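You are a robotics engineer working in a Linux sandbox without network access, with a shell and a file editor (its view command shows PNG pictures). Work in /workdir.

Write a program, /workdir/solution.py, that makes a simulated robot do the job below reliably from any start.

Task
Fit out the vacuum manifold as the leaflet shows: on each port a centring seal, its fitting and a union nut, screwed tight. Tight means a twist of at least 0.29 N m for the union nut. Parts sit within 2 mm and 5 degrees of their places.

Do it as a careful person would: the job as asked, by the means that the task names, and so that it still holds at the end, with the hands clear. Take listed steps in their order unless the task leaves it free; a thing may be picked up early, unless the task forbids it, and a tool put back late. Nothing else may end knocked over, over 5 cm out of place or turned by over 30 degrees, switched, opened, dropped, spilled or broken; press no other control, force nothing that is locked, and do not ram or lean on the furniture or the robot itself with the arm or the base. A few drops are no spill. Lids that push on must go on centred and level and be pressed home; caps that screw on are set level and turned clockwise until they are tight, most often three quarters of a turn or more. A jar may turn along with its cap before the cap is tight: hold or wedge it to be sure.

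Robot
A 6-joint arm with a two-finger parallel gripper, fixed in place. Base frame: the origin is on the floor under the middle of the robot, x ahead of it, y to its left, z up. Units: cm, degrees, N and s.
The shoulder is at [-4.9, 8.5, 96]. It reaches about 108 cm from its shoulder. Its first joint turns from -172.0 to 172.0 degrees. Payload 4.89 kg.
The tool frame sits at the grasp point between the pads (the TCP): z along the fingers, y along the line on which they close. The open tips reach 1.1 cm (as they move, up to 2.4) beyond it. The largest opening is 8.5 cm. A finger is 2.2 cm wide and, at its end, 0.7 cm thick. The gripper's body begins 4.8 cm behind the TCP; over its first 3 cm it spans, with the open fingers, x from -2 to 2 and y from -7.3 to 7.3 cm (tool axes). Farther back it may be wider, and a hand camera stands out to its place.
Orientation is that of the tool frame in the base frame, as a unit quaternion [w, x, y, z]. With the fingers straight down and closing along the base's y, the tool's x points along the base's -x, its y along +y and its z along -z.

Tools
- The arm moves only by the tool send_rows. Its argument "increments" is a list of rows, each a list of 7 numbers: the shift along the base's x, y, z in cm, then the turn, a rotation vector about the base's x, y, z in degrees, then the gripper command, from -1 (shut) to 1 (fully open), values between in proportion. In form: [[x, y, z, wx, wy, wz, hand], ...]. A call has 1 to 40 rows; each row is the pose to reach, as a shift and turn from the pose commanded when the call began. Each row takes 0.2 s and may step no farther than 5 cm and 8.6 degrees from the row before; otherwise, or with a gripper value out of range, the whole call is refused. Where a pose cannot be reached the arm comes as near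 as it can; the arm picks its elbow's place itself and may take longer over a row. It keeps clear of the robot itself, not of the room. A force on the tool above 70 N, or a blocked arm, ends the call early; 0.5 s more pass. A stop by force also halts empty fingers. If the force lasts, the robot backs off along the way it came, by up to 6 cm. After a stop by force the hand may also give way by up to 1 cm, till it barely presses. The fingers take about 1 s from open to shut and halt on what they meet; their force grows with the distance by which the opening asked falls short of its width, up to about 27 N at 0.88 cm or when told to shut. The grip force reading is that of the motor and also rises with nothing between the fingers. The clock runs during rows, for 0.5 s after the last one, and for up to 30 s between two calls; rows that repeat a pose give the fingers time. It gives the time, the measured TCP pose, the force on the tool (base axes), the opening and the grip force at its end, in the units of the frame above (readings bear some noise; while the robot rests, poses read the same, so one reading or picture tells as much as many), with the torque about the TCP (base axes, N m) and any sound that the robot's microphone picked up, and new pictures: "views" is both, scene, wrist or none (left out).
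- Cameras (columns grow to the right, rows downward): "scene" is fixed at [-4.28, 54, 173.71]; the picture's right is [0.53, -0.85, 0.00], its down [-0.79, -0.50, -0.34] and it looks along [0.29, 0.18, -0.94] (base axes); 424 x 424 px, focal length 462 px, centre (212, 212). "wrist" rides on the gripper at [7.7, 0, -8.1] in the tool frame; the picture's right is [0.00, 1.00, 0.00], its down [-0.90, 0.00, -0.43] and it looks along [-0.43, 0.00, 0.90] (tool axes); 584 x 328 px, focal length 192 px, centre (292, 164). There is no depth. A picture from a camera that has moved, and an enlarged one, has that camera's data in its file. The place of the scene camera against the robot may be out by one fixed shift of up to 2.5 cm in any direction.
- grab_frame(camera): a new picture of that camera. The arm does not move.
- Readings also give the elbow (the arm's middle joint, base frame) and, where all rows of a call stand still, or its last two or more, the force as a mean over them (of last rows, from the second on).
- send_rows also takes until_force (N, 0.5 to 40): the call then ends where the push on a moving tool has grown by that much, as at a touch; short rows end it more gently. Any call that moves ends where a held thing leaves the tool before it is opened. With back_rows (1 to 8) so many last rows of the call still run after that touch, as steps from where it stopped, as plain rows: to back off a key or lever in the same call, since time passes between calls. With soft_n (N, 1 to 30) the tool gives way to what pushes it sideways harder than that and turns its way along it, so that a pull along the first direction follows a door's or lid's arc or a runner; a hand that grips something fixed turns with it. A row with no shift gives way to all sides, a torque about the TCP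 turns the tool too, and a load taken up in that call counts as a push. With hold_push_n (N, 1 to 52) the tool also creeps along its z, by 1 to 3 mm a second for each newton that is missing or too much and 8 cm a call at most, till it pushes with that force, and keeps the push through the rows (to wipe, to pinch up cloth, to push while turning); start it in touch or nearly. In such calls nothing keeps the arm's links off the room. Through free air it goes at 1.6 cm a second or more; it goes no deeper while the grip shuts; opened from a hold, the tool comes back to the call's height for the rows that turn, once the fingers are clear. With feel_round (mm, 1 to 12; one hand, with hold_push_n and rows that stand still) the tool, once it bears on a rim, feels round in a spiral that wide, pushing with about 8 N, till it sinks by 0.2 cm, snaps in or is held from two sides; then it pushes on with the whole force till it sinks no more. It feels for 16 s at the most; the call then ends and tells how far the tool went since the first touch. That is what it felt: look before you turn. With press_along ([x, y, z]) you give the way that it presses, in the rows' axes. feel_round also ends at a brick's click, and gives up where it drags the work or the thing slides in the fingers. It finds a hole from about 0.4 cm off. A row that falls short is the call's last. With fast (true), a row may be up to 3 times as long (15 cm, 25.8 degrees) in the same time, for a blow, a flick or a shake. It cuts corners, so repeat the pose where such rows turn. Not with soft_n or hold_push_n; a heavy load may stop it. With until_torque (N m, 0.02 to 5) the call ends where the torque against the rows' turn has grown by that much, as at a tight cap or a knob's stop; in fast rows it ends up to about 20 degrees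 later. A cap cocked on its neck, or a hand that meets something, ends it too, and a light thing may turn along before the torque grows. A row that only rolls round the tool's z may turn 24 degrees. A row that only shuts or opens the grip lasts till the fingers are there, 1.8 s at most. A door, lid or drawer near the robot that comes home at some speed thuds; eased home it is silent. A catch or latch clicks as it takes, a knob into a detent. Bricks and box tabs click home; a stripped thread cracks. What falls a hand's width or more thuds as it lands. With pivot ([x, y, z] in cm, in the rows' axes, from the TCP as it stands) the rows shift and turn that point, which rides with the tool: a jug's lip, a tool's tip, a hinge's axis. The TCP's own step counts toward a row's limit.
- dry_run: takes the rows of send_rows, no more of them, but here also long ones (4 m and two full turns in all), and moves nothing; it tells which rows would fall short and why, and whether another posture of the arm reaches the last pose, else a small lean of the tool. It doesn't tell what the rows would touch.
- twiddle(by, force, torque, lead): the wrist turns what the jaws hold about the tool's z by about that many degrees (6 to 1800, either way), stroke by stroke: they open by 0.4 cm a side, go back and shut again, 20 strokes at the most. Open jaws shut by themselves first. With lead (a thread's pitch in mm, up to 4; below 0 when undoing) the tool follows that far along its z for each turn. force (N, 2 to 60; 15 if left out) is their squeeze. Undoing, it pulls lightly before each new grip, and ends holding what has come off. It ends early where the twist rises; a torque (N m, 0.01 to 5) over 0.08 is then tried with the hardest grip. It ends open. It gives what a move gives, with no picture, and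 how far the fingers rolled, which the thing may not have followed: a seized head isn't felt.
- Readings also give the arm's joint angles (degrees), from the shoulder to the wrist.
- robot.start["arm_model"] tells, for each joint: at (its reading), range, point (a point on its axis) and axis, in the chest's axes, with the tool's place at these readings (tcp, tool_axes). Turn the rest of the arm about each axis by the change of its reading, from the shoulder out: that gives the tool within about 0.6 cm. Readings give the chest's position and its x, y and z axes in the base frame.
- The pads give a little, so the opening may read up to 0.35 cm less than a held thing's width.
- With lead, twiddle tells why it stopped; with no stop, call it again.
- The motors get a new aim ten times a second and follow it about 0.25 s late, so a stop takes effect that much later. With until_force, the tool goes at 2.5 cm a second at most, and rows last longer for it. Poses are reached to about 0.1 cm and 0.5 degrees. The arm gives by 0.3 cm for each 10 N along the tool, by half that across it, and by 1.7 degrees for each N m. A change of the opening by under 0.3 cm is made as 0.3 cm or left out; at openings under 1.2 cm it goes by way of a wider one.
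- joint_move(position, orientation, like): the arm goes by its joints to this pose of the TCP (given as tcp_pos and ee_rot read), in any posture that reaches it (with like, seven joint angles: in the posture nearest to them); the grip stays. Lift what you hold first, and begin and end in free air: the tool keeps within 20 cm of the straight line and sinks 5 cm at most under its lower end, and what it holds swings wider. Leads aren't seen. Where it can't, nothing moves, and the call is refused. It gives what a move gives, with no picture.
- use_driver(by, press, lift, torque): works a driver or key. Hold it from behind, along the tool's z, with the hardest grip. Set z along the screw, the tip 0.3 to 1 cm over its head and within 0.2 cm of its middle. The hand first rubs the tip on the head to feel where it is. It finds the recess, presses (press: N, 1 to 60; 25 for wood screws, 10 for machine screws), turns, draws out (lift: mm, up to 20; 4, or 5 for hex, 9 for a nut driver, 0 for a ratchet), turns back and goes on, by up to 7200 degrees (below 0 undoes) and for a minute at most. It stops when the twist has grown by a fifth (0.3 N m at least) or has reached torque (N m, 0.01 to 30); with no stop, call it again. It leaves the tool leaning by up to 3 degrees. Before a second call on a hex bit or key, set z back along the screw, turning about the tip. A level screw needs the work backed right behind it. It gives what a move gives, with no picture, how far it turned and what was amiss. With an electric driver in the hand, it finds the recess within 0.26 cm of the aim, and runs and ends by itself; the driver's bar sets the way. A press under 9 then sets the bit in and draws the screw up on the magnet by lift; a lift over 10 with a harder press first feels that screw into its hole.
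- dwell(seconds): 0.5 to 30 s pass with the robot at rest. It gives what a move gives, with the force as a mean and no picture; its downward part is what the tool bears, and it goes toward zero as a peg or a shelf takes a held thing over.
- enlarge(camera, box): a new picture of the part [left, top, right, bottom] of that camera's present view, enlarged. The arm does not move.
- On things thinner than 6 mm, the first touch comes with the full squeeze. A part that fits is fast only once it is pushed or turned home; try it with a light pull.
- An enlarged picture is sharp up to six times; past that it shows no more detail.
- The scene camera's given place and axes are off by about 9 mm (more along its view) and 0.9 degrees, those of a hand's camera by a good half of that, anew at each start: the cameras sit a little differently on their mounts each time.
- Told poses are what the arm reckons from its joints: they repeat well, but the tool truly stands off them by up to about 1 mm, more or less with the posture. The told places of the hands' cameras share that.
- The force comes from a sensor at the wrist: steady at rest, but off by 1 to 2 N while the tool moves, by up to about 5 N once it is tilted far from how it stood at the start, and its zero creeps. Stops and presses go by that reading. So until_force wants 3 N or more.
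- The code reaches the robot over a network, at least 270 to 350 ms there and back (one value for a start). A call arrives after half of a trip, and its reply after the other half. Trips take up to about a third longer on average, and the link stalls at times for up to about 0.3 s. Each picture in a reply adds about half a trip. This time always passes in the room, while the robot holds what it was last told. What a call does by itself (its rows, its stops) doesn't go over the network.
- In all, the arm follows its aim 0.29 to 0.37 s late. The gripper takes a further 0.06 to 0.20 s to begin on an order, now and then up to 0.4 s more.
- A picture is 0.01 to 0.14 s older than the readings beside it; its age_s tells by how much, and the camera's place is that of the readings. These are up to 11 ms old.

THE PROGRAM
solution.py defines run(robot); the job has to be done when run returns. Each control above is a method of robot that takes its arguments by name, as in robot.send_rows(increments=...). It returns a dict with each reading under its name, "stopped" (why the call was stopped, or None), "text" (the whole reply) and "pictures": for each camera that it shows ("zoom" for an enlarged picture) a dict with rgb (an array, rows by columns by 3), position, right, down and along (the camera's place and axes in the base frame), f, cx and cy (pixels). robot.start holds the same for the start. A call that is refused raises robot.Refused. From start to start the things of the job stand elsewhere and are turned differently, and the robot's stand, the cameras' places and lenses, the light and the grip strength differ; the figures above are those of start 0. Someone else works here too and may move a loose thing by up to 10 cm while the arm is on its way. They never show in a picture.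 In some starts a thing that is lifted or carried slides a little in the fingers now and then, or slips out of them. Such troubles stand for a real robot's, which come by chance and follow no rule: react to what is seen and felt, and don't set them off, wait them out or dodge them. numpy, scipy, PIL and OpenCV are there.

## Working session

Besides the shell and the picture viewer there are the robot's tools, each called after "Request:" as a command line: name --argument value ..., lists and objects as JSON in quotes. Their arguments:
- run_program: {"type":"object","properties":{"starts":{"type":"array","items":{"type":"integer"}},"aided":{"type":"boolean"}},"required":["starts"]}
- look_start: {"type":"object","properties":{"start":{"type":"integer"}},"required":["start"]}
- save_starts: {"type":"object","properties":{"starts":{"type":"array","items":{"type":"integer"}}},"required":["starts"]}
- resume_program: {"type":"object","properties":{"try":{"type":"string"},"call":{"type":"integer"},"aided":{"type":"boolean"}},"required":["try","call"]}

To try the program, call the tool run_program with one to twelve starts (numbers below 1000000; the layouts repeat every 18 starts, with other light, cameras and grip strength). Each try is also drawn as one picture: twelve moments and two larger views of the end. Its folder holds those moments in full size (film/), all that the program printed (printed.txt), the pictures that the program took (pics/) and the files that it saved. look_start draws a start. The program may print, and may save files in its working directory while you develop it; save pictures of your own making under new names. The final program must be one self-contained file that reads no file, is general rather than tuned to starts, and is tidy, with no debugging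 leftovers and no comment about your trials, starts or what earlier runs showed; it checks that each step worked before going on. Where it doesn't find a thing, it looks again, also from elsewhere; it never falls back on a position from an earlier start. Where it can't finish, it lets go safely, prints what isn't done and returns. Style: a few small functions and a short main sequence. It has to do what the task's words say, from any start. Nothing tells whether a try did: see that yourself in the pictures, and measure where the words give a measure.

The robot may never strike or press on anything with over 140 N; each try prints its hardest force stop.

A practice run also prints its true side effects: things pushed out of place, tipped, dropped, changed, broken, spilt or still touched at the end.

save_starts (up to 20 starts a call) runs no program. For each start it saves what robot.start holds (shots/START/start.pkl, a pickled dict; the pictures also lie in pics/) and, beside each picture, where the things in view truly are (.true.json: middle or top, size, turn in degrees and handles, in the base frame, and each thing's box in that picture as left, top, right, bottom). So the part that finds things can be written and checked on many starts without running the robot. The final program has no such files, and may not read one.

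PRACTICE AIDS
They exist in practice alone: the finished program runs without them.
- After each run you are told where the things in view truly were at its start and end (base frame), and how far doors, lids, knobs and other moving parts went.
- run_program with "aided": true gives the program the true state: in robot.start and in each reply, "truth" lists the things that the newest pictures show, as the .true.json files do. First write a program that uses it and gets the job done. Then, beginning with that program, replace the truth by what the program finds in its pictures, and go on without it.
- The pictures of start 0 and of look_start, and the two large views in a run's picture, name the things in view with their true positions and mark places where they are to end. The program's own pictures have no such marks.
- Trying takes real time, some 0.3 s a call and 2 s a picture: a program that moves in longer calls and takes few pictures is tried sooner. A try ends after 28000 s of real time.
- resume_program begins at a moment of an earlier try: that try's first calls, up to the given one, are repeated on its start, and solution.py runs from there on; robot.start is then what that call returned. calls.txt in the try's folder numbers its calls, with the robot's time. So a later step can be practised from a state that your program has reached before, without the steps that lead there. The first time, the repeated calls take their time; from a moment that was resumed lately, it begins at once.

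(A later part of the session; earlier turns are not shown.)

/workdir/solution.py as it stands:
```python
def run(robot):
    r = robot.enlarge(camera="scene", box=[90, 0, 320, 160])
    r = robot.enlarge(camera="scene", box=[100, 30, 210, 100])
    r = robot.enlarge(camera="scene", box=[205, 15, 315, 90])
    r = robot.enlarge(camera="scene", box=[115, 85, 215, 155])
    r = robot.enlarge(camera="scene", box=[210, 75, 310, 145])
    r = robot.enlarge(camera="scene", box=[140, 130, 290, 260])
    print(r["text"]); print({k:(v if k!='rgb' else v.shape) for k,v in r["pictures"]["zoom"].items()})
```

View /workdir/pics/z.png

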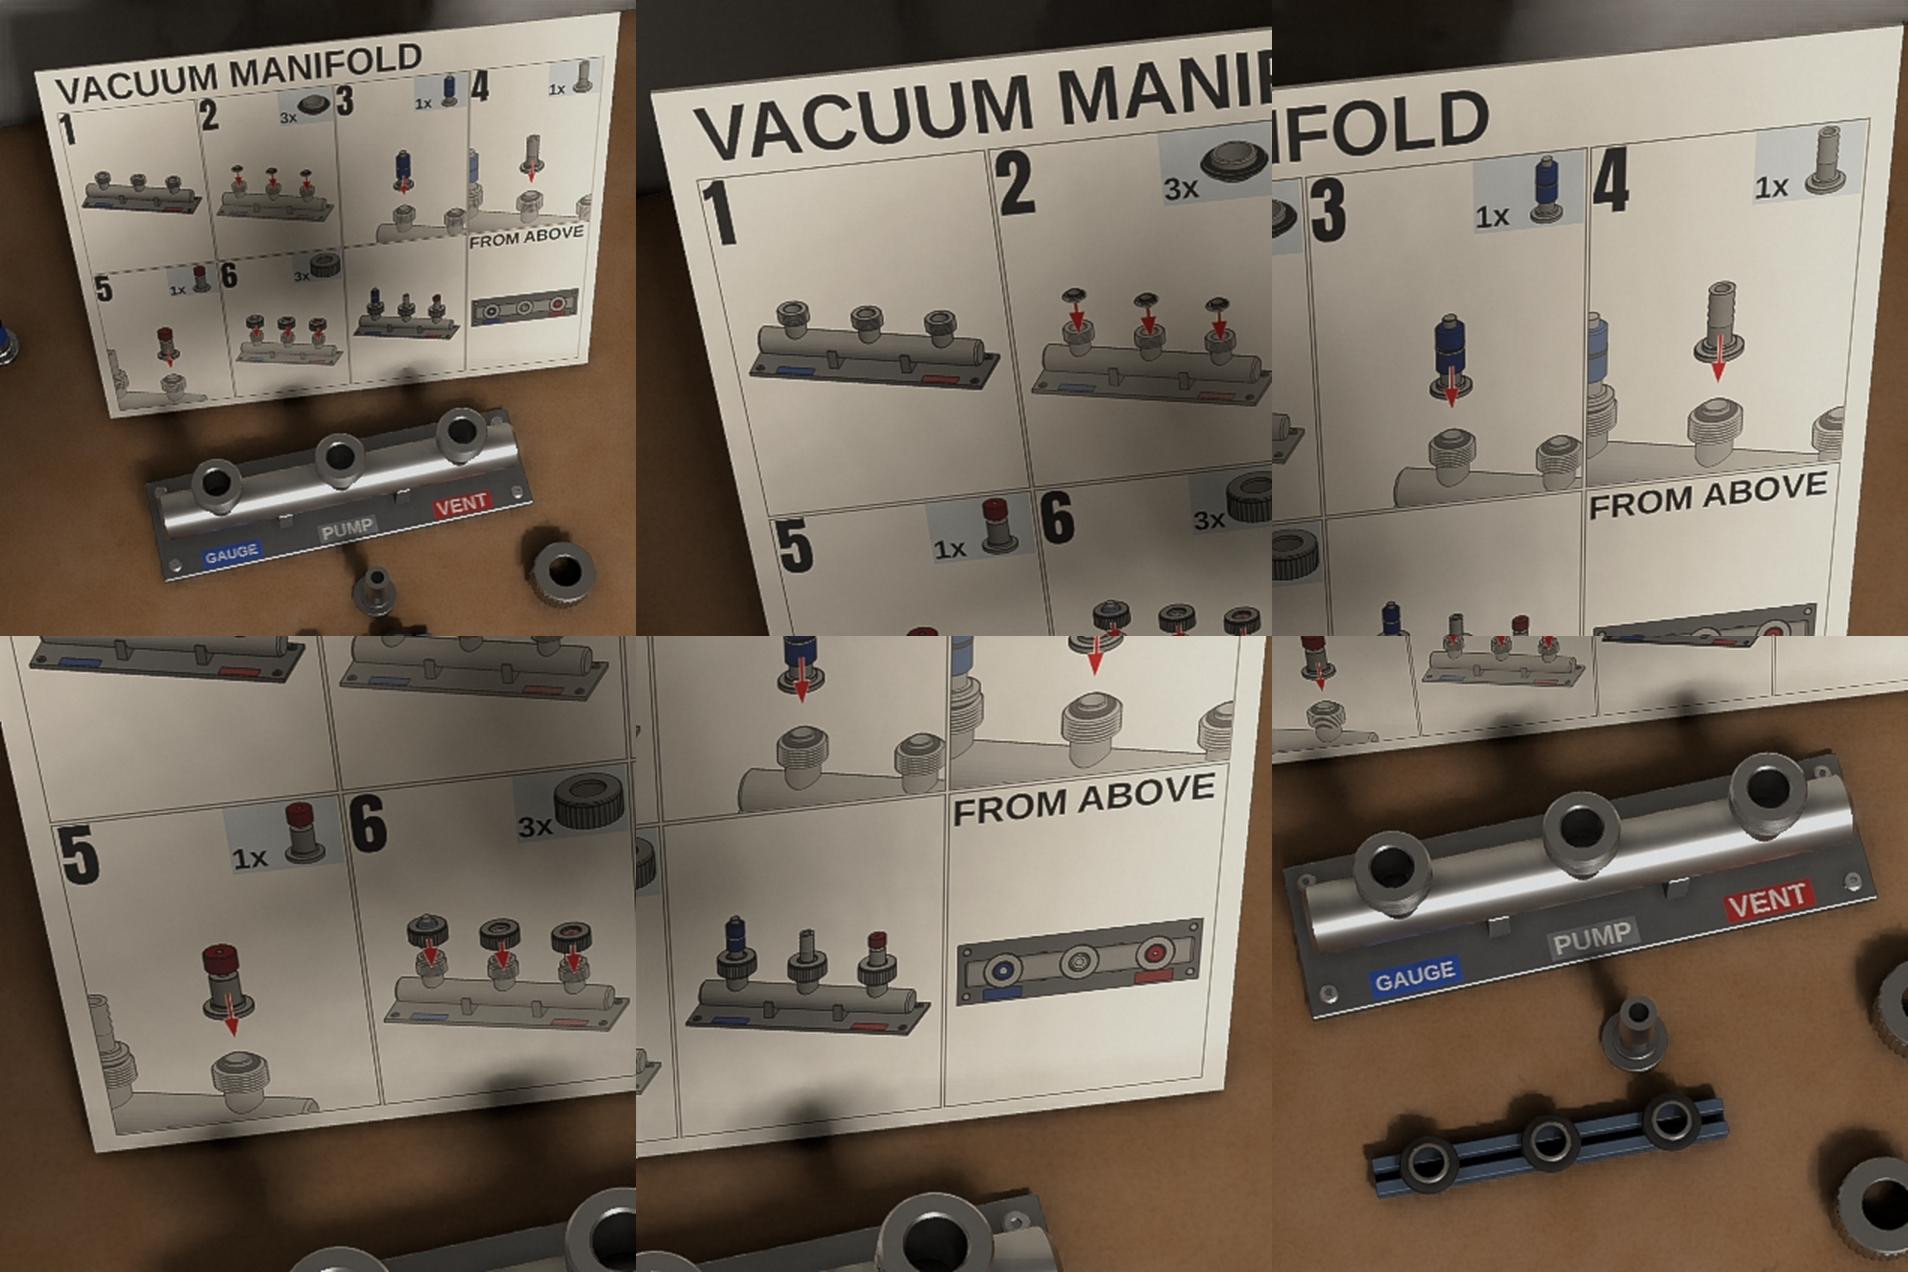

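View /workdir/runs/003_start1/film.png

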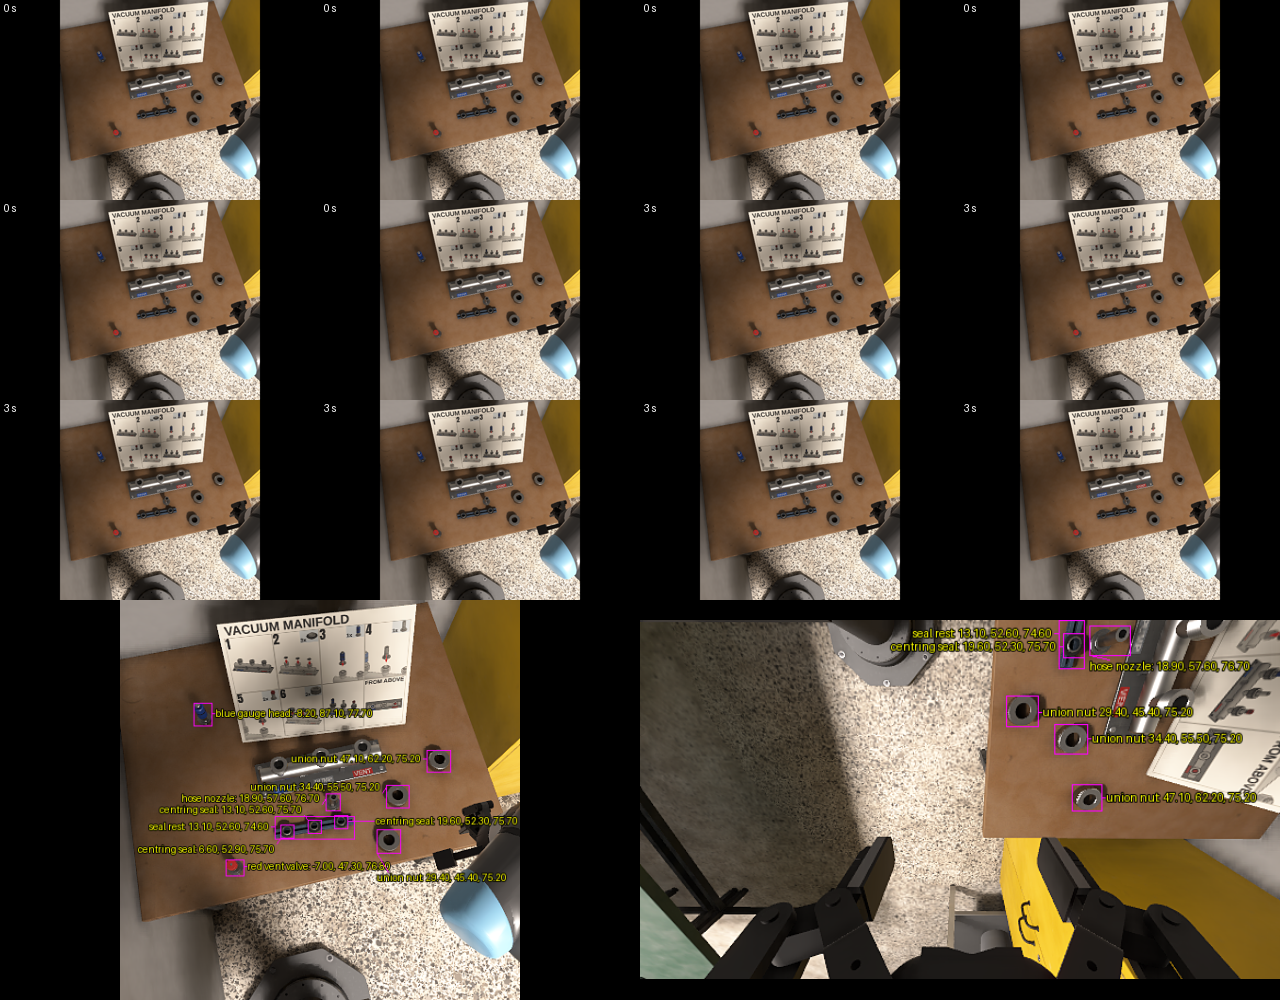

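```bash
cd /workdir; mkdir -p dev; cat > dev/base.py <<'E'
import numpy as np, pickle
from scipy.spatial.transform import Rotation as Rot
DOWN = Rot.from_matrix(np.diag([-1.0, 1.0, -1.0]))
def orient(h, tilt=0.0, lean=0.0):
    return Rot.from_euler('ZYX', [h, -tilt, lean], degrees=True) * DOWN
class Arm:
    def __init__(s, robot):
        s.robot, s.last, s.grip = robot, robot.start, 1.0
        s.log=[]
    @property
    def pos(s): return np.array(s.last['tcp_pos'])
    @property
    def rot(s):
        w,x,y,z = s.last['ee_rot']; return Rot.from_quat([x,y,z,w])
    def send(s, rows, **kw):
        s.last = s.robot.send_rows(increments=[[float(v) for v in r] for r in rows], **kw)
        if s.last['stopped']: print('STOP', s.last['stopped'])
        return s.last
    def move(s, pos=None, rot=None, grip=None, step=4.0, hold=1, **kw):
        if grip is not None: s.grip = grip
        d = np.zeros(3) if pos is None else np.array(pos, float) - s.pos
        w = np.zeros(3) if rot is None else (rot * s.rot.inv()).as_rotvec(degrees=True)
        n = int(max(1, np.ceil(np.linalg.norm(d)/step), np.ceil(np.linalg.norm(w)/8)))
        rows = [[*(d*k/n), *(w*k/n), s.grip] for k in list(range(1,n+1))+[n]*hold]
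        return s.send(rows, **kw)
    def shot(s, tag, camera='wrist', box=None):
        r = s.robot.grab_frame(camera=camera) if box is None else s.robot.enlarge(camera=camera, box=[int(b) for b in box])
        p = dict(r['pictures']['zoom' if box is not None else camera]); p['tag']=tag; p['tcp']=s.pos; p['q']=s.last['ee_rot']; p['width']=s.last['gripper_width']; p['J']=s.last['joint angles']
        s.log.append(p); return p
    def save(s): pickle.dump(s.log, open('log.pkl','wb'))
def project(p, X):
    d = np.asarray(X,float) - p['position']
    z = d @ p['along']
    return np.stack([p['cx'] + p['f']*(d@p['right'])/z, p['cy'] + p['f']*(d@p['down'])/z], -1)
def ray(p, u, v):
    return p['along'] + p['right']*(u-p['cx'])/p['f'] + p['down']*(v-p['cy'])/p['f']
def on_plane(p, u, v, z):
    r = ray(p,u,v); return p['position'] + r*(z-p['position'][2])/r[2]
E
python3 -c "
import sys; sys.path.insert(0,'dev')
from base import *
d=pickle.load(open('shots/12/start.pkl','rb'))
p=d['pictures']['scene']
for uv in [(150,145),(201,138),(252,130)]: print(on_plane(p,*uv,82))
for uv in [(45,80),(241,80)]: print(on_plane(p,*uv,74))
print(on_plane(p,323,179,76.5))
"
cat shots/12/pics/000_scene.true.json
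```

```text
[ 3.58780198 68.25975907 82.        ]
[13.43513618 68.15501197 82.        ]
[23.35355885 68.2456851  82.        ]
[-17.10461663  87.95559548  74.        ]
[23.83425346 81.71496456 74.        ]
[36.47958765 57.69669762 76.5       ]
{"time_s": 0.0, "things": [{"name": "centring seal", "centre": [14.0, 57.6, 75.7], "size": [3.2, 3.2, 1.1], "yaw": 4.0, "tilt": 0, "foot_top_z": [75.2, 76.3], "box": [206, 183, 222, 198]}, {"name": "blue gauge head", "centre": [-9.3, 50.1, 77.7], "size": [3.6, 3.6, 7.4], "yaw": -109.0, "tilt": 0, "foot_top_z": [74.0, 81.4], "box": [94, 236, 116, 254]}, {"name": "centring seal", "centre": [20.5, 58.1, 75.7], "size": [3.2, 3.2, 1.1], "yaw": 4.0, "tilt": 0, "foot_top_z": [75.2, 76.3], "box": [237, 176, 253, 191]}, {"name": "hose nozzle", "centre": [3.5, 50.9, 76.7], "size": [3.6, 3.6, 5.4], "yaw": -50.0, "tilt": 0, "foot_top_z": [74.0, 79.4], "box": [160, 223, 177, 240]}, {"name": "centring seal", "centre": [27.0, 58.6, 75.7], "size": [3.2, 3.2, 1.1], "yaw": 4.0, "tilt": 0, "foot_top_z": [75.2, 76.3], "box": [268, 169, 283, 184]}, {"name": "red vent valve", "centre": [-15.4, 74.7, 76.8], "size": [3.6, 3.6, 5.6], "yaw": -161.0, "tilt": 0, "foot_top_z": [74.0, 79.6], "box": [50, 121, 72, 143]}, {"name": "union nut", "centre": [36.0, 46.7, 75.2], "size": [5.2, 5.2, 2.5], "yaw": 53.0, "tilt": 0, "foot_top_z": [74.0, 76.5], "box": [315, 214, 343, 240]}, {"name": "union nut", "centre": [23.3, 47.2, 75.2], "size": [5.2, 5.2, 2.5], "yaw": -171.0, "tilt": 0, "foot_top_z": [74.0, 76.5], "box": [254, 221, 280, 247]}, {"name": "union nut", "centre": [36.4, 56.4, 75.2], "size": [5.2, 5.2, 2.5], "yaw": 1.0, "tilt": 0, "foot_top_z": [74.0, 76.5], "box": [309, 167, 336, 193]}, {"name": "seal rest", "centre": [20.5, 58.1, 74.6], "size": [19.0, 2.0, 1.2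], "yaw": 4.0, "tilt": 0, "foot_top_z": [74.0, 75.2], "box": [199, 169, 290, 200]}]}
```

```bash
cd /workdir; cat > dev/exp1.py <<'E'
def zoom_on(a, tag, X, half):
    p = a.log[-1] if a.log[-1]['tag'].startswith('full') else [q for q in a.log if q['tag'].startswith('full')][-1]
    u,v = project(p, X)
    u=np.clip(u,half,584-half); v=np.clip(v,half*328/584,328-half*328/584)
    a.shot(tag, box=[u-half, v-half*328/584, u+half, v+half*328/584])
def run(robot):
    a = Arm(robot)
    a.move([20,50,104], orient(90)); a.shot('full0')
    a.shot('scene','scene')
    a.move([13,56,95], orient(90)); a.shot('full1')
    a.move([13,64,90], orient(90)); a.shot('full2')
    zoom_on(a,'port',[13,67,82],60)
    zoom_on(a,'seal',[14,57.6,76],50)
    a.move([13,60,92], orient(0)); a.shot('full3')
    a.move([13,60,92], orient(90)); 
    a.move([13,60,92], orient(180)); a.shot('full4')
    a.move([13,60,92], orient(90)); 
    a.move([13,58,90], orient(90,30)); a.shot('full5')
    zoom_on(a,'port',[13,67,81],50)
    a.move([16,54,84], orient(90,35)); a.shot('full6')
    zoom_on(a,'port',[13,67,81],50)
    zoom_on(a,'seal',[14,57.6,76],50)
    a.move([16,52,92], orient(90,0));
    a.move([10,51,86], orient(180,35)); a.shot('full7')
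    zoom_on(a,'nozzle',[3.5,50.9,76.7],70)
    zoom_on(a,'gauge',[-9.3,50.1,77.7],55)
    a.move([-4,52,88], orient(180,35)); a.shot('full8')
    zoom_on(a,'gauge',[-9.3,50.1,77.7],80)
    a.move([-10,62,92], orient(120,0));
    a.move([-12,68,84], orient(110,35)); a.shot('full9')
    zoom_on(a,'valve',[-15.4,74.7,76.8],70)
    a.move([-5,60,98], orient(90,0));
    a.move([28,52,98], orient(40,0));
    a.move([33,52,84], orient(30,25)); a.shot('full10')
    zoom_on(a,'nut',[36.4,56.4,75.2],60)
    a.move([33,52,98], orient(30,0));
    for g in (0.3,-0.2,-0.5,-1):
        a.move(grip=g,hold=4); a.shot('fullg'); print(g,a.last['gripper_width'],a.last['grip_force'])
    print(a.last['text'])
    a.save()
E
cat dev/base.py dev/exp1.py > solution.py
```

```text
(no output)
```

Request:
run_program --starts '[12]' --aided true

```text
start 12: the program ran to its end; ended at 74 s after 48 calls; force stops 0; side effects: none; picture: runs/004_start12/film.png
truly, at the start (base frame, cm): centring seal middle [14.0, 57.6, 75.7], turned 4.0 degrees; blue gauge head middle [-9.3, 50.1, 77.7], turned -109.0 degrees; centring seal middle [20.5, 58.1, 75.7], turned 4.0 degrees; hose nozzle middle [3.5, 50.9, 76.7], turned -50.0 degrees; centring seal middle [27.0, 58.6, 75.7], turned 4.0 degrees; red vent valve middle [-15.4, 74.7, 76.8], turned -161.0 degrees; union nut middle [36.0, 46.7, 75.2], turned 53.0 degrees; union nut middle [23.3, 47.2, 75.2], turned -171.0 degrees; union nut middle [36.4, 56.4, 75.2], turned 1.0 degrees; seal rest middle [20.5, 58.1, 74.6], turned 4.0 degrees
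truly, at the end (base frame, cm): centring seal middle [14.0, 57.6, 75.7], turned 4.0 degrees; blue gauge head middle [-9.3, 50.1, 77.7], turned -109.0 degrees; centring seal middle [20.5, 58.1, 75.7], turned 4.0 degrees; hose nozzle middle [3.5, 50.9, 76.7], turned -50.0 degrees; centring seal middle [27.0, 58.6, 75.7], turned 4.0 degrees; red vent valve middle [-15.4, 74.7, 76.8], turned -161.0 degrees; union nut middle [36.0, 46.7, 75.2], turned 53.0 degrees; union nut middle [23.3, 47.2, 75.2], turned -171.0 degrees; union nut middle [36.4, 56.4, 75.2], turned 1.0 degrees; seal rest middle [20.5, 58.1, 74.6], turned 4.0 degrees
0.3 5.52 0.0
-0.2 3.44 0.0
-0.5 2.11 0.1
-1 0.0 27.5
t: 73.1
tcp_pos: [33.02, 51.99, 98.01]
ee_rot: [0.001, -0.26, 0.966, -0.003]
wrist_force: [-0.1, -0.3, -0.4]
mean force: [-0.02, -0.33, -0.44]
moment: [0.04, -0.01, -0.01]
gripper_width: 0.0
grip_force: 27.5
joint angles: [49.4, 14.8, 0.0, 97.5, 112.2, 90.3, 19.3]
elbow: [12.5, 8.71, 137.09]
joints allow a turn about the tool's z of: [150.0, -190.0]
chest position: [-0.02, -0.01, 96.01]
chest axes: [[1.0, 0.0, 0.0], [0.0, 1.0, 0.0], [0.0, 0.0, 1.0]]
```

```bash
cd /workdir; ls runs/004_start12; cat > dev/mont.py <<'E'
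import sys, pickle, cv2, numpy as np
def montage(ims, cols, path, scale=1, labels=None):
    h=max(i.shape[0] for i in ims); w=max(i.shape[1] for i in ims)
    rows=(len(ims)+cols-1)//cols
    W=np.zeros((rows*h,cols*w,3),np.uint8)
    for k,i in enumerate(ims):
        if i.ndim==2: i=np.dstack([i]*3)
        i=np.ascontiguousarray(np.clip(i,0,255).astype(np.uint8))
        if labels: cv2.putText(i,str(labels[k]),(3,14),0,0.45,(255,255,0),1)
        W[(k//cols)*h:(k//cols)*h+i.shape[0],(k%cols)*w:(k%cols)*w+i.shape[1]]=i
    if scale!=1: W=cv2.resize(W,None,fx=scale,fy=scale,interpolation=cv2.INTER_AREA if scale<1 else cv2.INTER_CUBIC)
    cv2.imwrite(path,W[:,:,::-1])
E
python3 -c "
import sys; sys.path.insert(0,'dev')
from mont import *
L=pickle.load(open('runs/004_start12/log.pkl','rb'))
F=[(i,p) for i,p in enumerate(L) if p['tag'].startswith('full')]
montage([p['rgb'] for i,p in F],3,'pics/a.png',labels=[f'{i} '+p['tag'] for i,p in F])
F=[(i,p) for i,p in enumerate(L) if not p['tag'].startswith('full') and p['tag']!='scene']
montage([p['rgb'] for i,p in F],3,'pics/b.png',labels=[f'{i} '+p['tag'] for i,p in F])
for i,p in F: print(i,p['rgb'].shape,p['f'],p['cx'],p['cy'])
"
```

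```text
calls.txt
film
film.png
log.pkl
pics
printed.txt
solution.py
4 (328, 584, 3) 933.0 287.1 35.0
5 (328, 584, 3) 1119.6 344.6 625.4
9 (328, 584, 3) 1103.2 286.2 109.3
11 (328, 584, 3) 1119.6 146.0 -180.6
12 (328, 584, 3) 1119.6 163.5 275.0
14 (328, 584, 3) 796.0 287.8 211.7
15 (328, 584, 3) 1017.8 260.1 -24.5
17 (328, 584, 3) 698.7 230.0 262.4
19 (328, 584, 3) 799.7 258.6 130.6
21 (328, 584, 3) 924.7 195.5 168.8
```

View /workdir/pics/a.png

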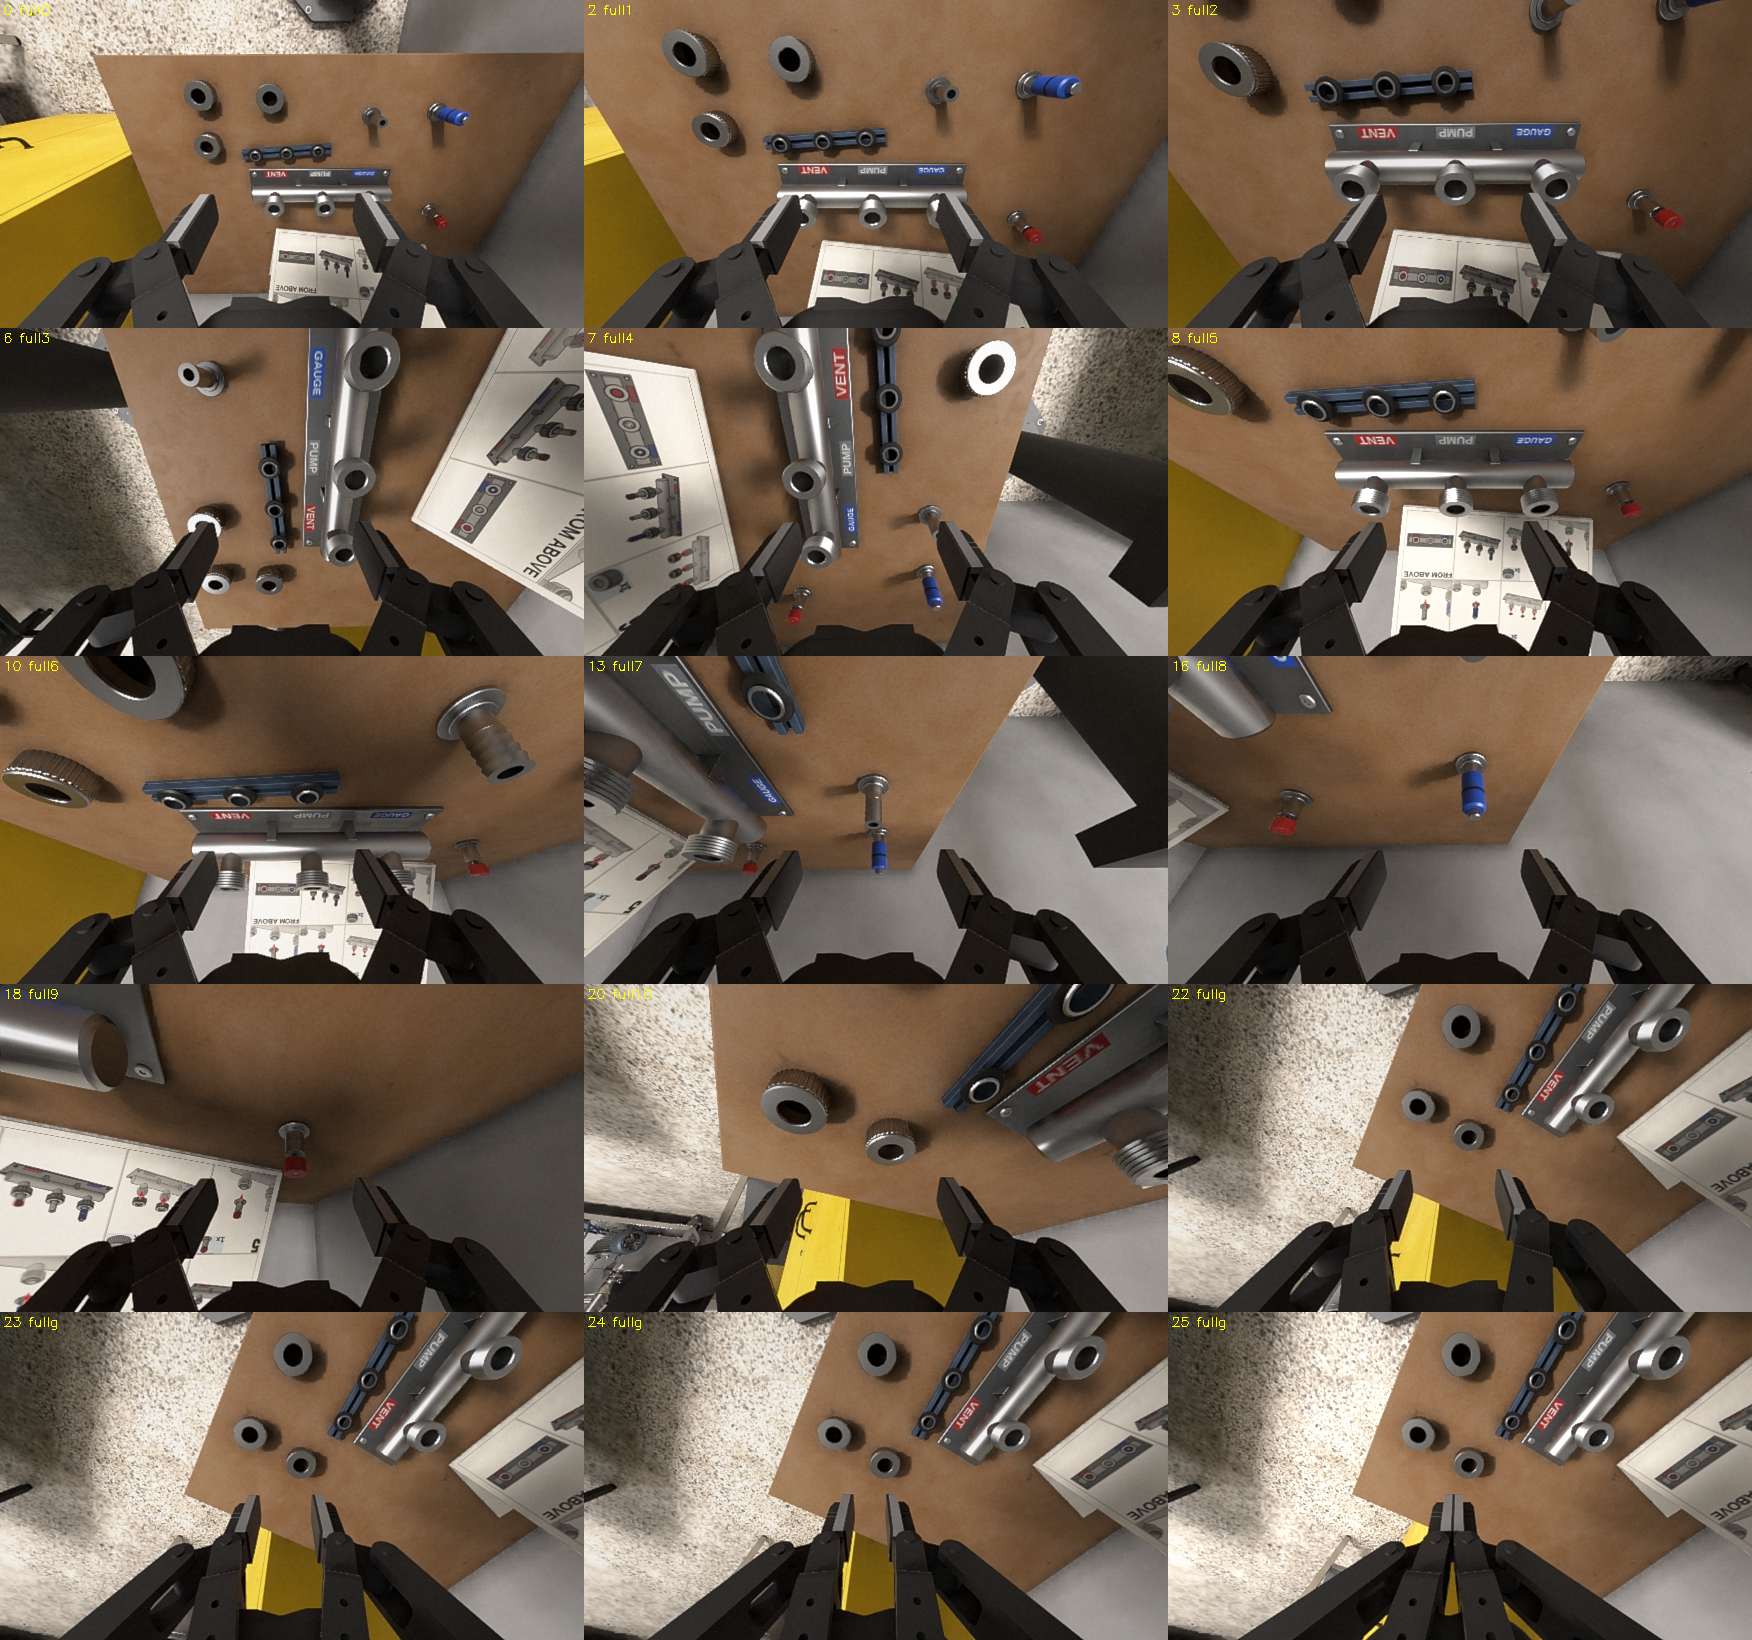

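View /workdir/pics/b.png

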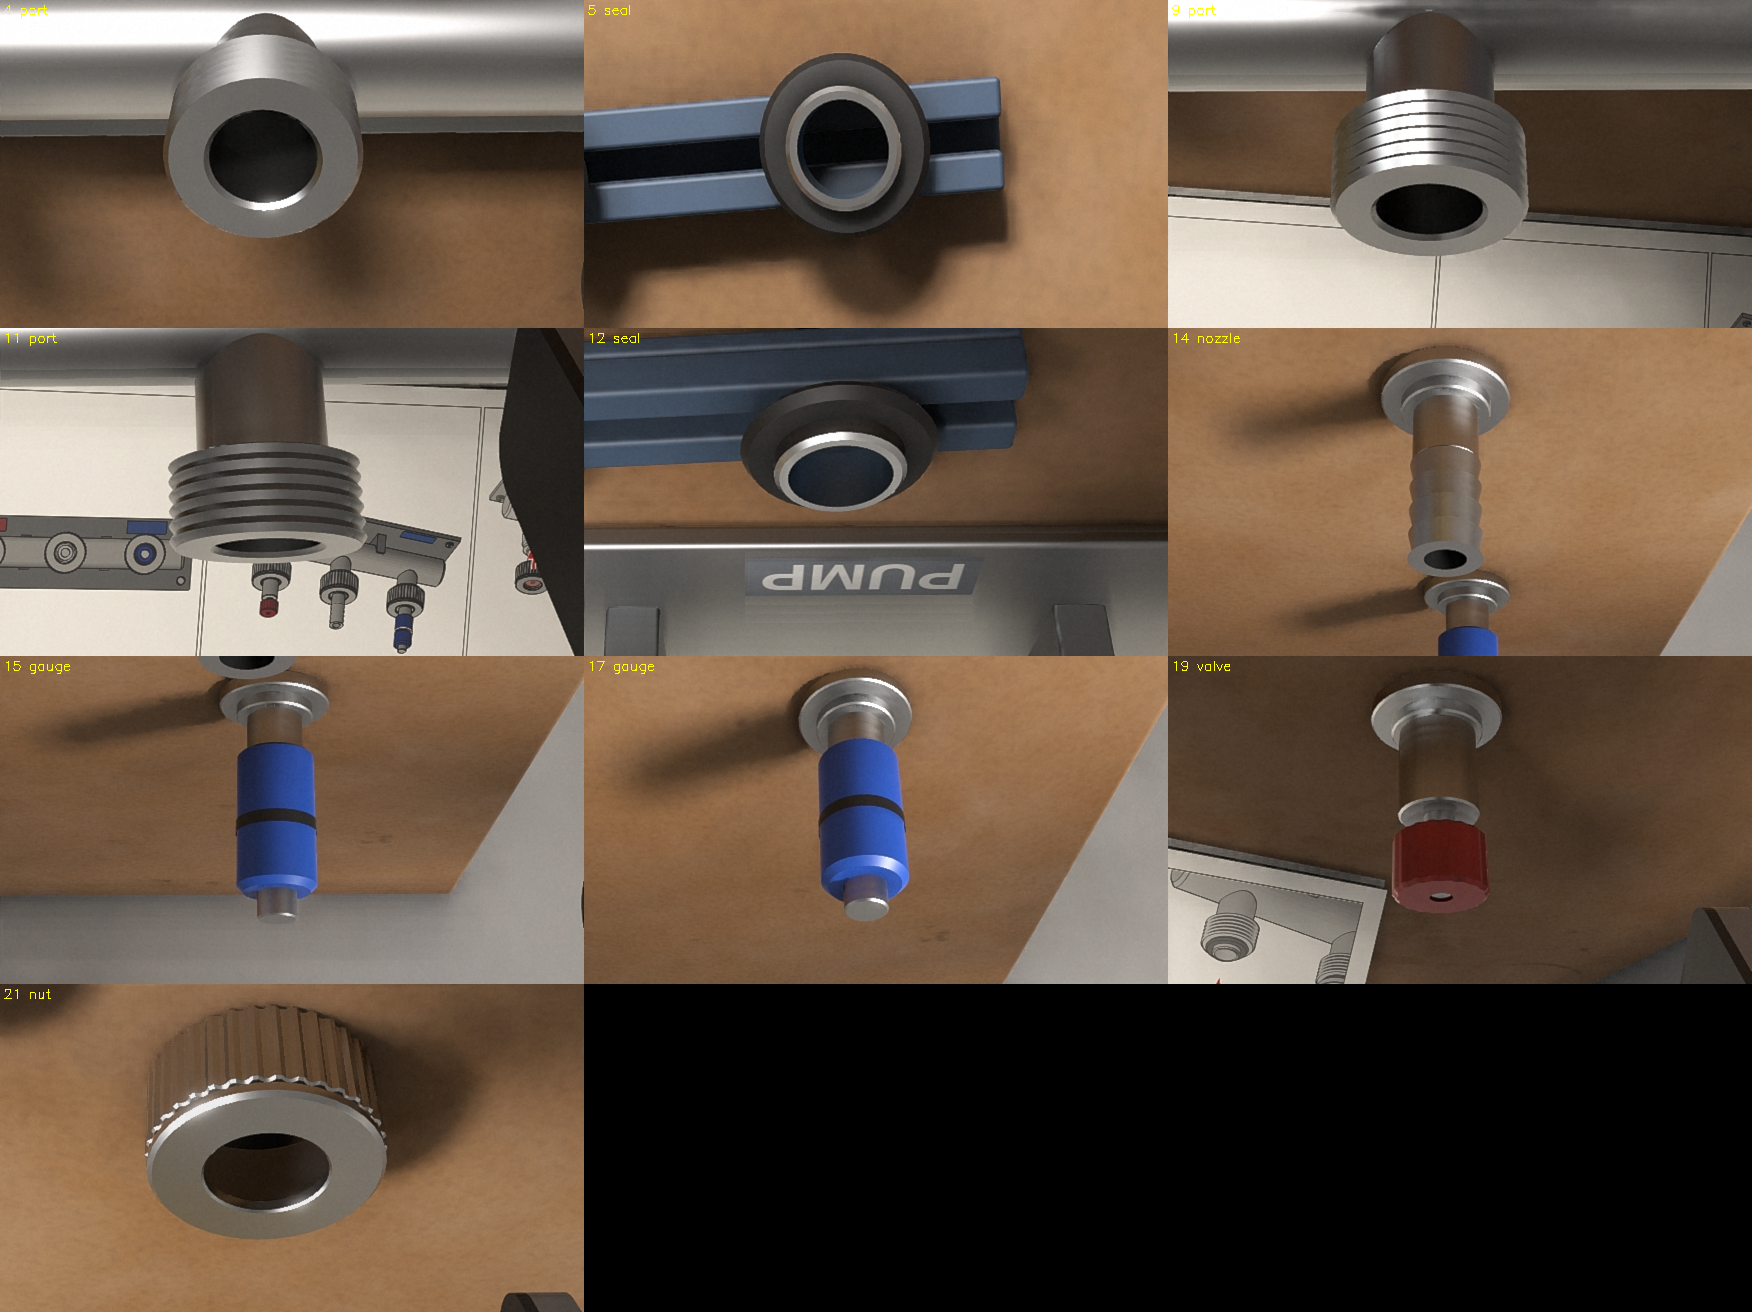

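```bash
cd /workdir; cat > dev/ba.py <<'E'
import sys; sys.path.insert(0,'dev')
from base import *
import cv2, itertools
from scipy.optimize import least_squares
L=pickle.load(open(sys.argv[1],'rb'))
def axes(p): return np.array([p['right'],p['down'],p['along']]).T
def toolR(p):
    w,x,y,z=p['q']; return Rot.from_quat([x,y,z,w])
for p in L[:8]:
    if p['tag']!='scene': print(toolR(p).inv().apply(p['position']-p['tcp']).round(3), (toolR(p).inv()*Rot.from_matrix(axes(p))).as_euler('xyz',degrees=True).round(2))
V=[p for p in L if p['tag'].startswith('full') and p['tag']!='fullg']+[p for p in L if p['tag']=='fullg'][:1]
sift=cv2.SIFT_create(contrastThreshold=0.02)
F=[]
for p in V:
    g=cv2.cvtColor(p['rgb'],cv2.COLOR_RGB2GRAY)
    k,d=sift.detectAndCompute(g,None); F.append((np.array([q.pt for q in k])+0.25,d))
M=[]
def dirs(p,uv,k1=0,df=0,off=(0,0)):
    n=np.c_[(uv[:,0]-p['cx'])/p['f'],(uv[:,1]-p['cy'])/p['f']]*(1+df)
    n=n*(1+k1*(n**2).sum(1,keepdims=True))
    d=np.c_[n,np.ones(len(uv))]; return d/np.linalg.norm(d,axis=1,keepdims=True)
def res(x,M,free):
    out=[]; dR=Rot.from_rotvec(x[3:6],degrees=True).as_matrix()
    for i,j,a,b in M:
        A,B=axes(V[i]),axes(V[j])
        base=V[j]['position']+B@x[:3]-V[i]['position']-A@x[:3]; base=base/np.linalg.norm(base)
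        k1,df=(x[6],x[7]) if free else (0,0)
        da=dirs(V[i],a,k1,df)@(A@dR).T; db=dirs(V[j],b,k1,df)@(B@dR).T
        na=np.cross(base,da); nb=np.cross(base,db)
        out.append((na*db).sum(1)/np.sqrt((na**2).sum(1)+(nb**2).sum(1))*192)
    return np.concatenate(out)
for i,j in itertools.combinations(range(len(V)),2):
    m=cv2.BFMatcher().knnMatch(F[i][1],F[j][1],k=2)
    m=[a for a,b in m if a.distance<0.7*b.distance]
    if not m: continue
    a=F[i][0][[q.queryIdx for q in m]]; b=F[j][0][[q.trainIdx for q in m]]
    ok=np.linalg.norm(a-b,axis=1)>4; a,b=a[ok],b[ok]
    if len(a)==0: continue
    ok=np.abs(res(np.zeros(8),[(i,j,a,b)],0))<8
    if ok.sum()>4: M.append((i,j,a[ok],b[ok]))
print([(i,j,len(a)) for i,j,a,b in M])
for free in (0,1):
    x=np.zeros(8)
    for s in (2,0.7,0.3):
        x=least_squares(res,x,args=(M,free),loss='cauchy',f_scale=s).x
    r=res(x,M,free); print(x.round(4),np.median(np.abs(r)))
    if not free: np.save('dev/cal.npy',x[:6])
E
python3 dev/ba.py runs/004_start12/log.pkl
```

```text
[ 7.624 -0.161 -8.053] [-2.543e+01  1.000e-02  9.004e+01]
[ 7.625 -0.138 -8.068] [-2.553e+01 -4.000e-02  8.999e+01]
[ 7.624 -0.133 -8.038] [-2.553e+01 -5.000e-02  9.002e+01]
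[ 7.634 -0.133 -8.048] [-2.553e+01 -6.000e-02  9.001e+01]
[ 7.634 -0.133 -8.048] [-2.553e+01 -6.000e-02  9.001e+01]
[ 7.542  0.052 -8.055] [-25.44   0.    89.93]
[ 7.814 -0.06  -8.076] [-2.549e+01  1.000e-02  9.011e+01]
[(0, 1, 49), (0, 2, 19), (0, 3, 16), (0, 4, 5), (0, 5, 18), (0, 6, 8), (0, 11, 30), (1, 2, 46), (1, 3, 20), (1, 4, 13), (1, 5, 18), (1, 10, 7), (1, 11, 30), (2, 3, 25), (2, 4, 23), (2, 5, 30), (2, 11, 11), (3, 4, 19), (3, 5, 13), (3, 11, 41), (4, 5, 9), (4, 6, 6), (4, 7, 6), (4, 8, 7), (4, 11, 12), (5, 6, 54), (5, 7, 9), (5, 9, 12), (5, 11, 7), (6, 9, 12), (6, 11, 5), (7, 8, 12), (7, 9, 7), (10, 11, 20)]
[ 0.3327  0.3808 -0.2731 -0.291   0.3428  0.4412  0.      0.    ] 0.2076691162259364
[ 0.3373  0.4109 -0.3273 -0.252   0.3355  0.4406 -0.0022 -0.0007] 0.2071423013873217
```

```bash
cd /workdir; cat > dev/chk.py <<'E'
import sys; sys.path.insert(0,'dev')
from base import *
L=pickle.load(open(sys.argv[1],'rb'))
def axes(p): return np.array([p['right'],p['down'],p['along']]).T
def toolR(p):
    w,x,y,z=p['q']; return Rot.from_quat([x,y,z,w])
V=[p for p in L if p['tag']!='scene']
C=Rot.concatenate([toolR(p).inv()*Rot.from_matrix(axes(p)) for p in V]); m=C.mean()
print(m.as_matrix().round(4)); print((m.inv()*C).as_rotvec(degrees=True).std(0))
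A=np.vstack([np.c_[(Rot.from_matrix(axes(p))*m.inv()).as_matrix(),np.eye(3)] for p in V]); b=np.concatenate([p['position']-p['tcp'] for p in V])
x=np.linalg.lstsq(A,b,rcond=None)[0]; print(x.round(3)); print((A@x-b).reshape(-1,3).round(3))
E
python3 dev/chk.py runs/004_start12/log.pkl; python3 -c "
import pickle, numpy as np
for s in range(18):
    d=pickle.load(open(f'shots/{s}/start.pkl','rb')); w=d['pictures']['wrist']; m=d['arm_model']
    T=np.array(m['tool_axes'])
    print(s,(w['position']-d['tcp_pos']).round(2), (np.array(m['tcp'])+[0,0,96]-d['tcp_pos']).round(2), (T@np.array([w['right'],w['down'],w['along']]).T).round(4).ravel(), w['f'])
"
```

```text
[[-2.000e-04 -9.026e-01 -4.304e-01]
 [ 1.000e+00 -3.000e-04  2.000e-04]
 [-3.000e-04 -4.304e-01  9.026e-01]]
[0.04911185 0.05095493 0.04318342]
[ 7.689 -0.009 -8.155  0.129  0.075 -0.106]
[[-0.027  0.019  0.004]
 [-0.006  0.006 -0.022]
 [-0.006  0.006  0.008]
 [-0.007  0.015 -0.003]
 [-0.007  0.016 -0.002]
 [-0.012  0.004  0.   ]
 [ 0.003  0.009 -0.025]
 [ 0.011 -0.022  0.007]
 [ 0.01  -0.021  0.021]
 [-0.004  0.004  0.004]
 [-0.004  0.004  0.004]
 [-0.005  0.004  0.004]
 [-0.018 -0.007 -0.013]
 [-0.018 -0.009 -0.021]
 [-0.018 -0.008 -0.021]
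 [ 0.018 -0.012 -0.014]
 [ 0.008 -0.011 -0.014]
 [ 0.051  0.001  0.024]
 [ 0.051  0.002  0.037]
 [ 0.015  0.025  0.   ]
 [ 0.006  0.015  0.002]
 [-0.011 -0.01   0.005]
 [-0.011 -0.01   0.005]
 [-0.011 -0.01   0.006]
 [-0.011 -0.01   0.006]]
0 [-7.85 -0.08  8.05] [ 0.01 -0.01  0.01] [ 9.000e-04 -9.024e-01 -4.308e-01  1.000e+00  7.000e-04  6.000e-04
 -3.000e-04 -4.308e-01  9.024e-01] 191.7
1 [-7.55  0.08  8.03] [ 0.   -0.01  0.01] [ 2.200e-03 -9.031e-01 -4.295e-01  1.000e+00  1.700e-03  1.700e-03
 -8.000e-04 -4.295e-01  9.031e-01] 191.7
2 [-7.81  0.09  8.05] [ 0.01 -0.02 -0.01] [-1.000e-04 -9.035e-01 -4.286e-01  1.000e+00 -2.000e-04  3.000e-04
 -3.000e-04 -4.286e-01  9.035e-01] 191.7
3 [-7.87  0.08  8.05] [-0.01  0.02  0.01] [-1.000e-04 -9.027e-01 -4.303e-01  1.000e+00 -1.000e-04 -2.000e-04
  2.000e-04 -4.303e-01  9.027e-01] 191.7
4 [-7.54  0.    8.07] [-0.01  0.01  0.  ] [-6.000e-04 -9.025e-01 -4.307e-01  1.000e+00 -3.000e-04 -7.000e-04
  5.000e-04 -4.307e-01  9.025e-01] 191.7
5 [-7.75  0.18  8.04] [-0.01  0.01  0.  ] [ 5.000e-04 -9.030e-01 -4.297e-01  1.000e+00  6.000e-04 -3.000e-04
  5.000e-04 -4.297e-01  9.030e-01] 191.7
6 [-7.79 -0.11  8.07] [0.01 0.01 0.  ] [-7.000e-04 -9.027e-01 -4.302e-01  1.000e+00 -7.000e-04 -3.000e-04
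 -1.000e-04 -4.302e-01  9.027e-01] 191.7
7 [-7.76 -0.15  8.01] [-0.01 -0.01 -0.01] [ 1.100e-03 -9.025e-01 -4.308e-01  1.000e+00  1.200e-03 -0.000e+00
  5.000e-04 -4.308e-01  9.025e-01] 191.7
8 [-7.78 -0.16  8.02] [-0.02  0.01  0.  ] [-1.300e-03 -9.027e-01 -4.303e-01  1.000e+00 -1.500e-03  1.000e-04
 -7.000e-04 -4.303e-01  9.027e-01] 191.7
9 [-7.65  0.15  8.05] [-0.01  0.01  0.  ] [ 5.000e-04 -9.016e-01 -4.325e-01  1.000e+00  8.000e-04 -4.000e-04
  8.000e-04 -4.325e-01  9.016e-01] 191.7
10 [-7.69  0.21  8.03] [-0.01  0.01  0.  ] [ 0.000e+00 -9.026e-01 -4.305e-01  1.000e+00 -0.000e+00 -1.000e-04
 -0.000e+00 -4.305e-01  9.026e-01] 191.7
11 [-7.85 -0.03  8.  ] [ 0.01  0.01 -0.01] [ 1.000e-04 -9.028e-01 -4.300e-01  1.000e+00 -3.000e-04  6.000e-04
 -7.000e-04 -4.300e-01  9.028e-01] 191.7
12 [-7.56  0.11  8.06] [-0.01  0.03  0.  ] [-2.000e-04 -9.027e-01 -4.302e-01  1.000e+00 -2.000e-04 -2.000e-04
  1.000e-04 -4.302e-01  9.027e-01] 191.7
13 [-7.75 -0.15  8.02] [-0.01  0.01 -0.01] [-1.600e-03 -9.029e-01 -4.300e-01  1.000e+00 -1.600e-03 -4.000e-04
 -3.000e-04 -4.300e-01  9.029e-01] 191.7
14 [-7.57 -0.05  8.04] [-0.03  0.    0.  ] [ 8.000e-04 -9.024e-01 -4.308e-01  1.000e+00  4.000e-04  1.300e-03
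 -1.100e-03 -4.308e-01  9.024e-01] 191.7
15 [-7.8  -0.03  8.07] [0. 0. 0.] [-1.800e-03 -9.022e-01 -4.313e-01  1.000e+00 -1.900e-03 -4.000e-04
 -5.000e-04 -4.313e-01  9.022e-01] 191.7
16 [-7.58 -0.13  8.02] [ 0.   -0.01 -0.02] [-3.000e-04 -9.023e-01 -4.311e-01  1.000e+00 -8.000e-04  1.200e-03
 -1.400e-03 -4.311e-01  9.023e-01] 191.7
17 [-7.82  0.04  8.02] [ 0.01  0.   -0.01] [-2.000e-04 -9.024e-01 -4.307e-01  1.000e+00 -1.000e-04 -4.000e-04
  3.000e-04 -4.307e-01  9.024e-01] 191.7
```

```bash
cd /workdir; cat > dev/meas.py <<'E'
import sys; sys.path.insert(0,'dev')
from base import *
from mont import montage
import cv2
from scipy.optimize import least_squares
L=pickle.load(open('runs/004_start12/log.pkl','rb'))
cal=np.load('dev/cal.npy')
def axes(p): return np.array([p['right'],p['down'],p['along']]).T
def fix(p):
    A=axes(p); q=dict(p); q['position']=p['position']+A@cal[:3]-[0.13,0.075,-0.06]
    B=A@Rot.from_rotvec(cal[3:],degrees=True).as_matrix(); q['right'],q['down'],q['along']=B.T; return q
P=[fix(p) if p['tag']!='scene' else p for p in L]
def tri(obs):
    A=[];b=[]
    for i,u,v in obs:
        d=ray(P[i],u,v); d/=np.linalg.norm(d); M=np.eye(3)-np.outer(d,d); A.append(M); b.append(M@P[i]['position'])
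    return np.linalg.lstsq(np.vstack(A),np.concatenate(b),rcond=None)[0]
def draw(i,c,rings,s=2):
    im=cv2.resize(P[i]['rgb'],None,fx=s,fy=s,interpolation=cv2.INTER_CUBIC)
    t=np.linspace(0,2*np.pi,48,endpoint=False)
    for z,r in rings:
        uv=project(P[i],np.c_[c[0]+r*np.cos(t),c[1]+r*np.sin(t),c[2]+z+0*t])*s
        for u,v in uv: cv2.circle(im,(int(u),int(v)),1,(0,255,0),-1)
    return im
if __name__=='__main__':
    print('port',tri([(4,263,157),(9,1429-1168,210),(11,268,546-328)]))
    print('seal',tri([(5,844-584,148),(12,841-584,475-328)]))
    print('gauge',tri([(15,278,916-656),(17,867-584,909-656)]))
E
python3 dev/meas.py
```

```text
port [13.06939165 66.88382503 82.68671085]
seal [14.02461448 57.54931991 76.20676495]
gauge [-9.42174788 50.06617688 81.26335339]
```

```bash
cd /workdir; cat > dev/meas2.py <<'E'
from meas import *
def side(i,c,z0,z1,R=3,k=100):
    p=P[i]; d=np.array([*c,0])-p['position']; d[2]=0; d/=np.linalg.norm(d); e=np.array([d[1],-d[0],0])
    r,z=np.meshgrid(np.arange(-R,R,1/k),np.arange(z1,z0,-1/k))
    X=np.array([*c,0])+r[...,None]*e+z[...,None]*np.array([0,0,1])
    uv=(project(p,X)-0.5).astype(np.float32)
    im=cv2.remap(p['rgb'],uv[...,0],uv[...,1],cv2.INTER_CUBIC)
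    o=im.copy()
    for zz in np.arange(np.ceil(z0*2)/2,z1,0.5):
        y=int((z1-zz)*k); cv2.line(o,(0,y),(im.shape[1],y),(0,255,0),1); cv2.putText(im,f'{zz:.1f}',(0,y),0,0.45,(0,255,0)); cv2.putText(o,f'{zz:.1f}',(0,y),0,0.45,(0,255,0))
    for rr in np.arange(-R,R,0.5):
        x=int((rr+R)*k); cv2.line(o,(x,0),(x,im.shape[0]),(0,255,0),1)
    return cv2.addWeighted(im,0.7,o,0.3,0)
if __name__=='__main__':
    ims=[side(11,(13.07,66.88),76,84),side(15,(-9.4,50.07),73.5,82),side(14,(3.45,50.9),73,81),side(19,(-15.45,74.7),73,81),side(12,(14.02,57.55),73,78),side(21,(36.4,56.4),71,80)]
    montage(ims,3,'pics/a.png')
E
cd dev && sed -i "s#'runs/#'/workdir/runs/#; s#'dev/cal#'/workdir/dev/cal#" meas.py && cd .. && PYTHONPATH=dev python3 dev/meas2.py
```

```text
Traceback (most recent call last):
  File "/workdir/dev/meas2.py", line 1, in <module>
    from meas import *
  File "/workdir/dev/meas.py", line 3, in <module>
    from mont import montage
  File "/workdir/dev/mont.py", line 1, in <module>
    import sys, pickle, cv2, numpy as np
ModuleNotFoundError: No module named 'cv2'
```

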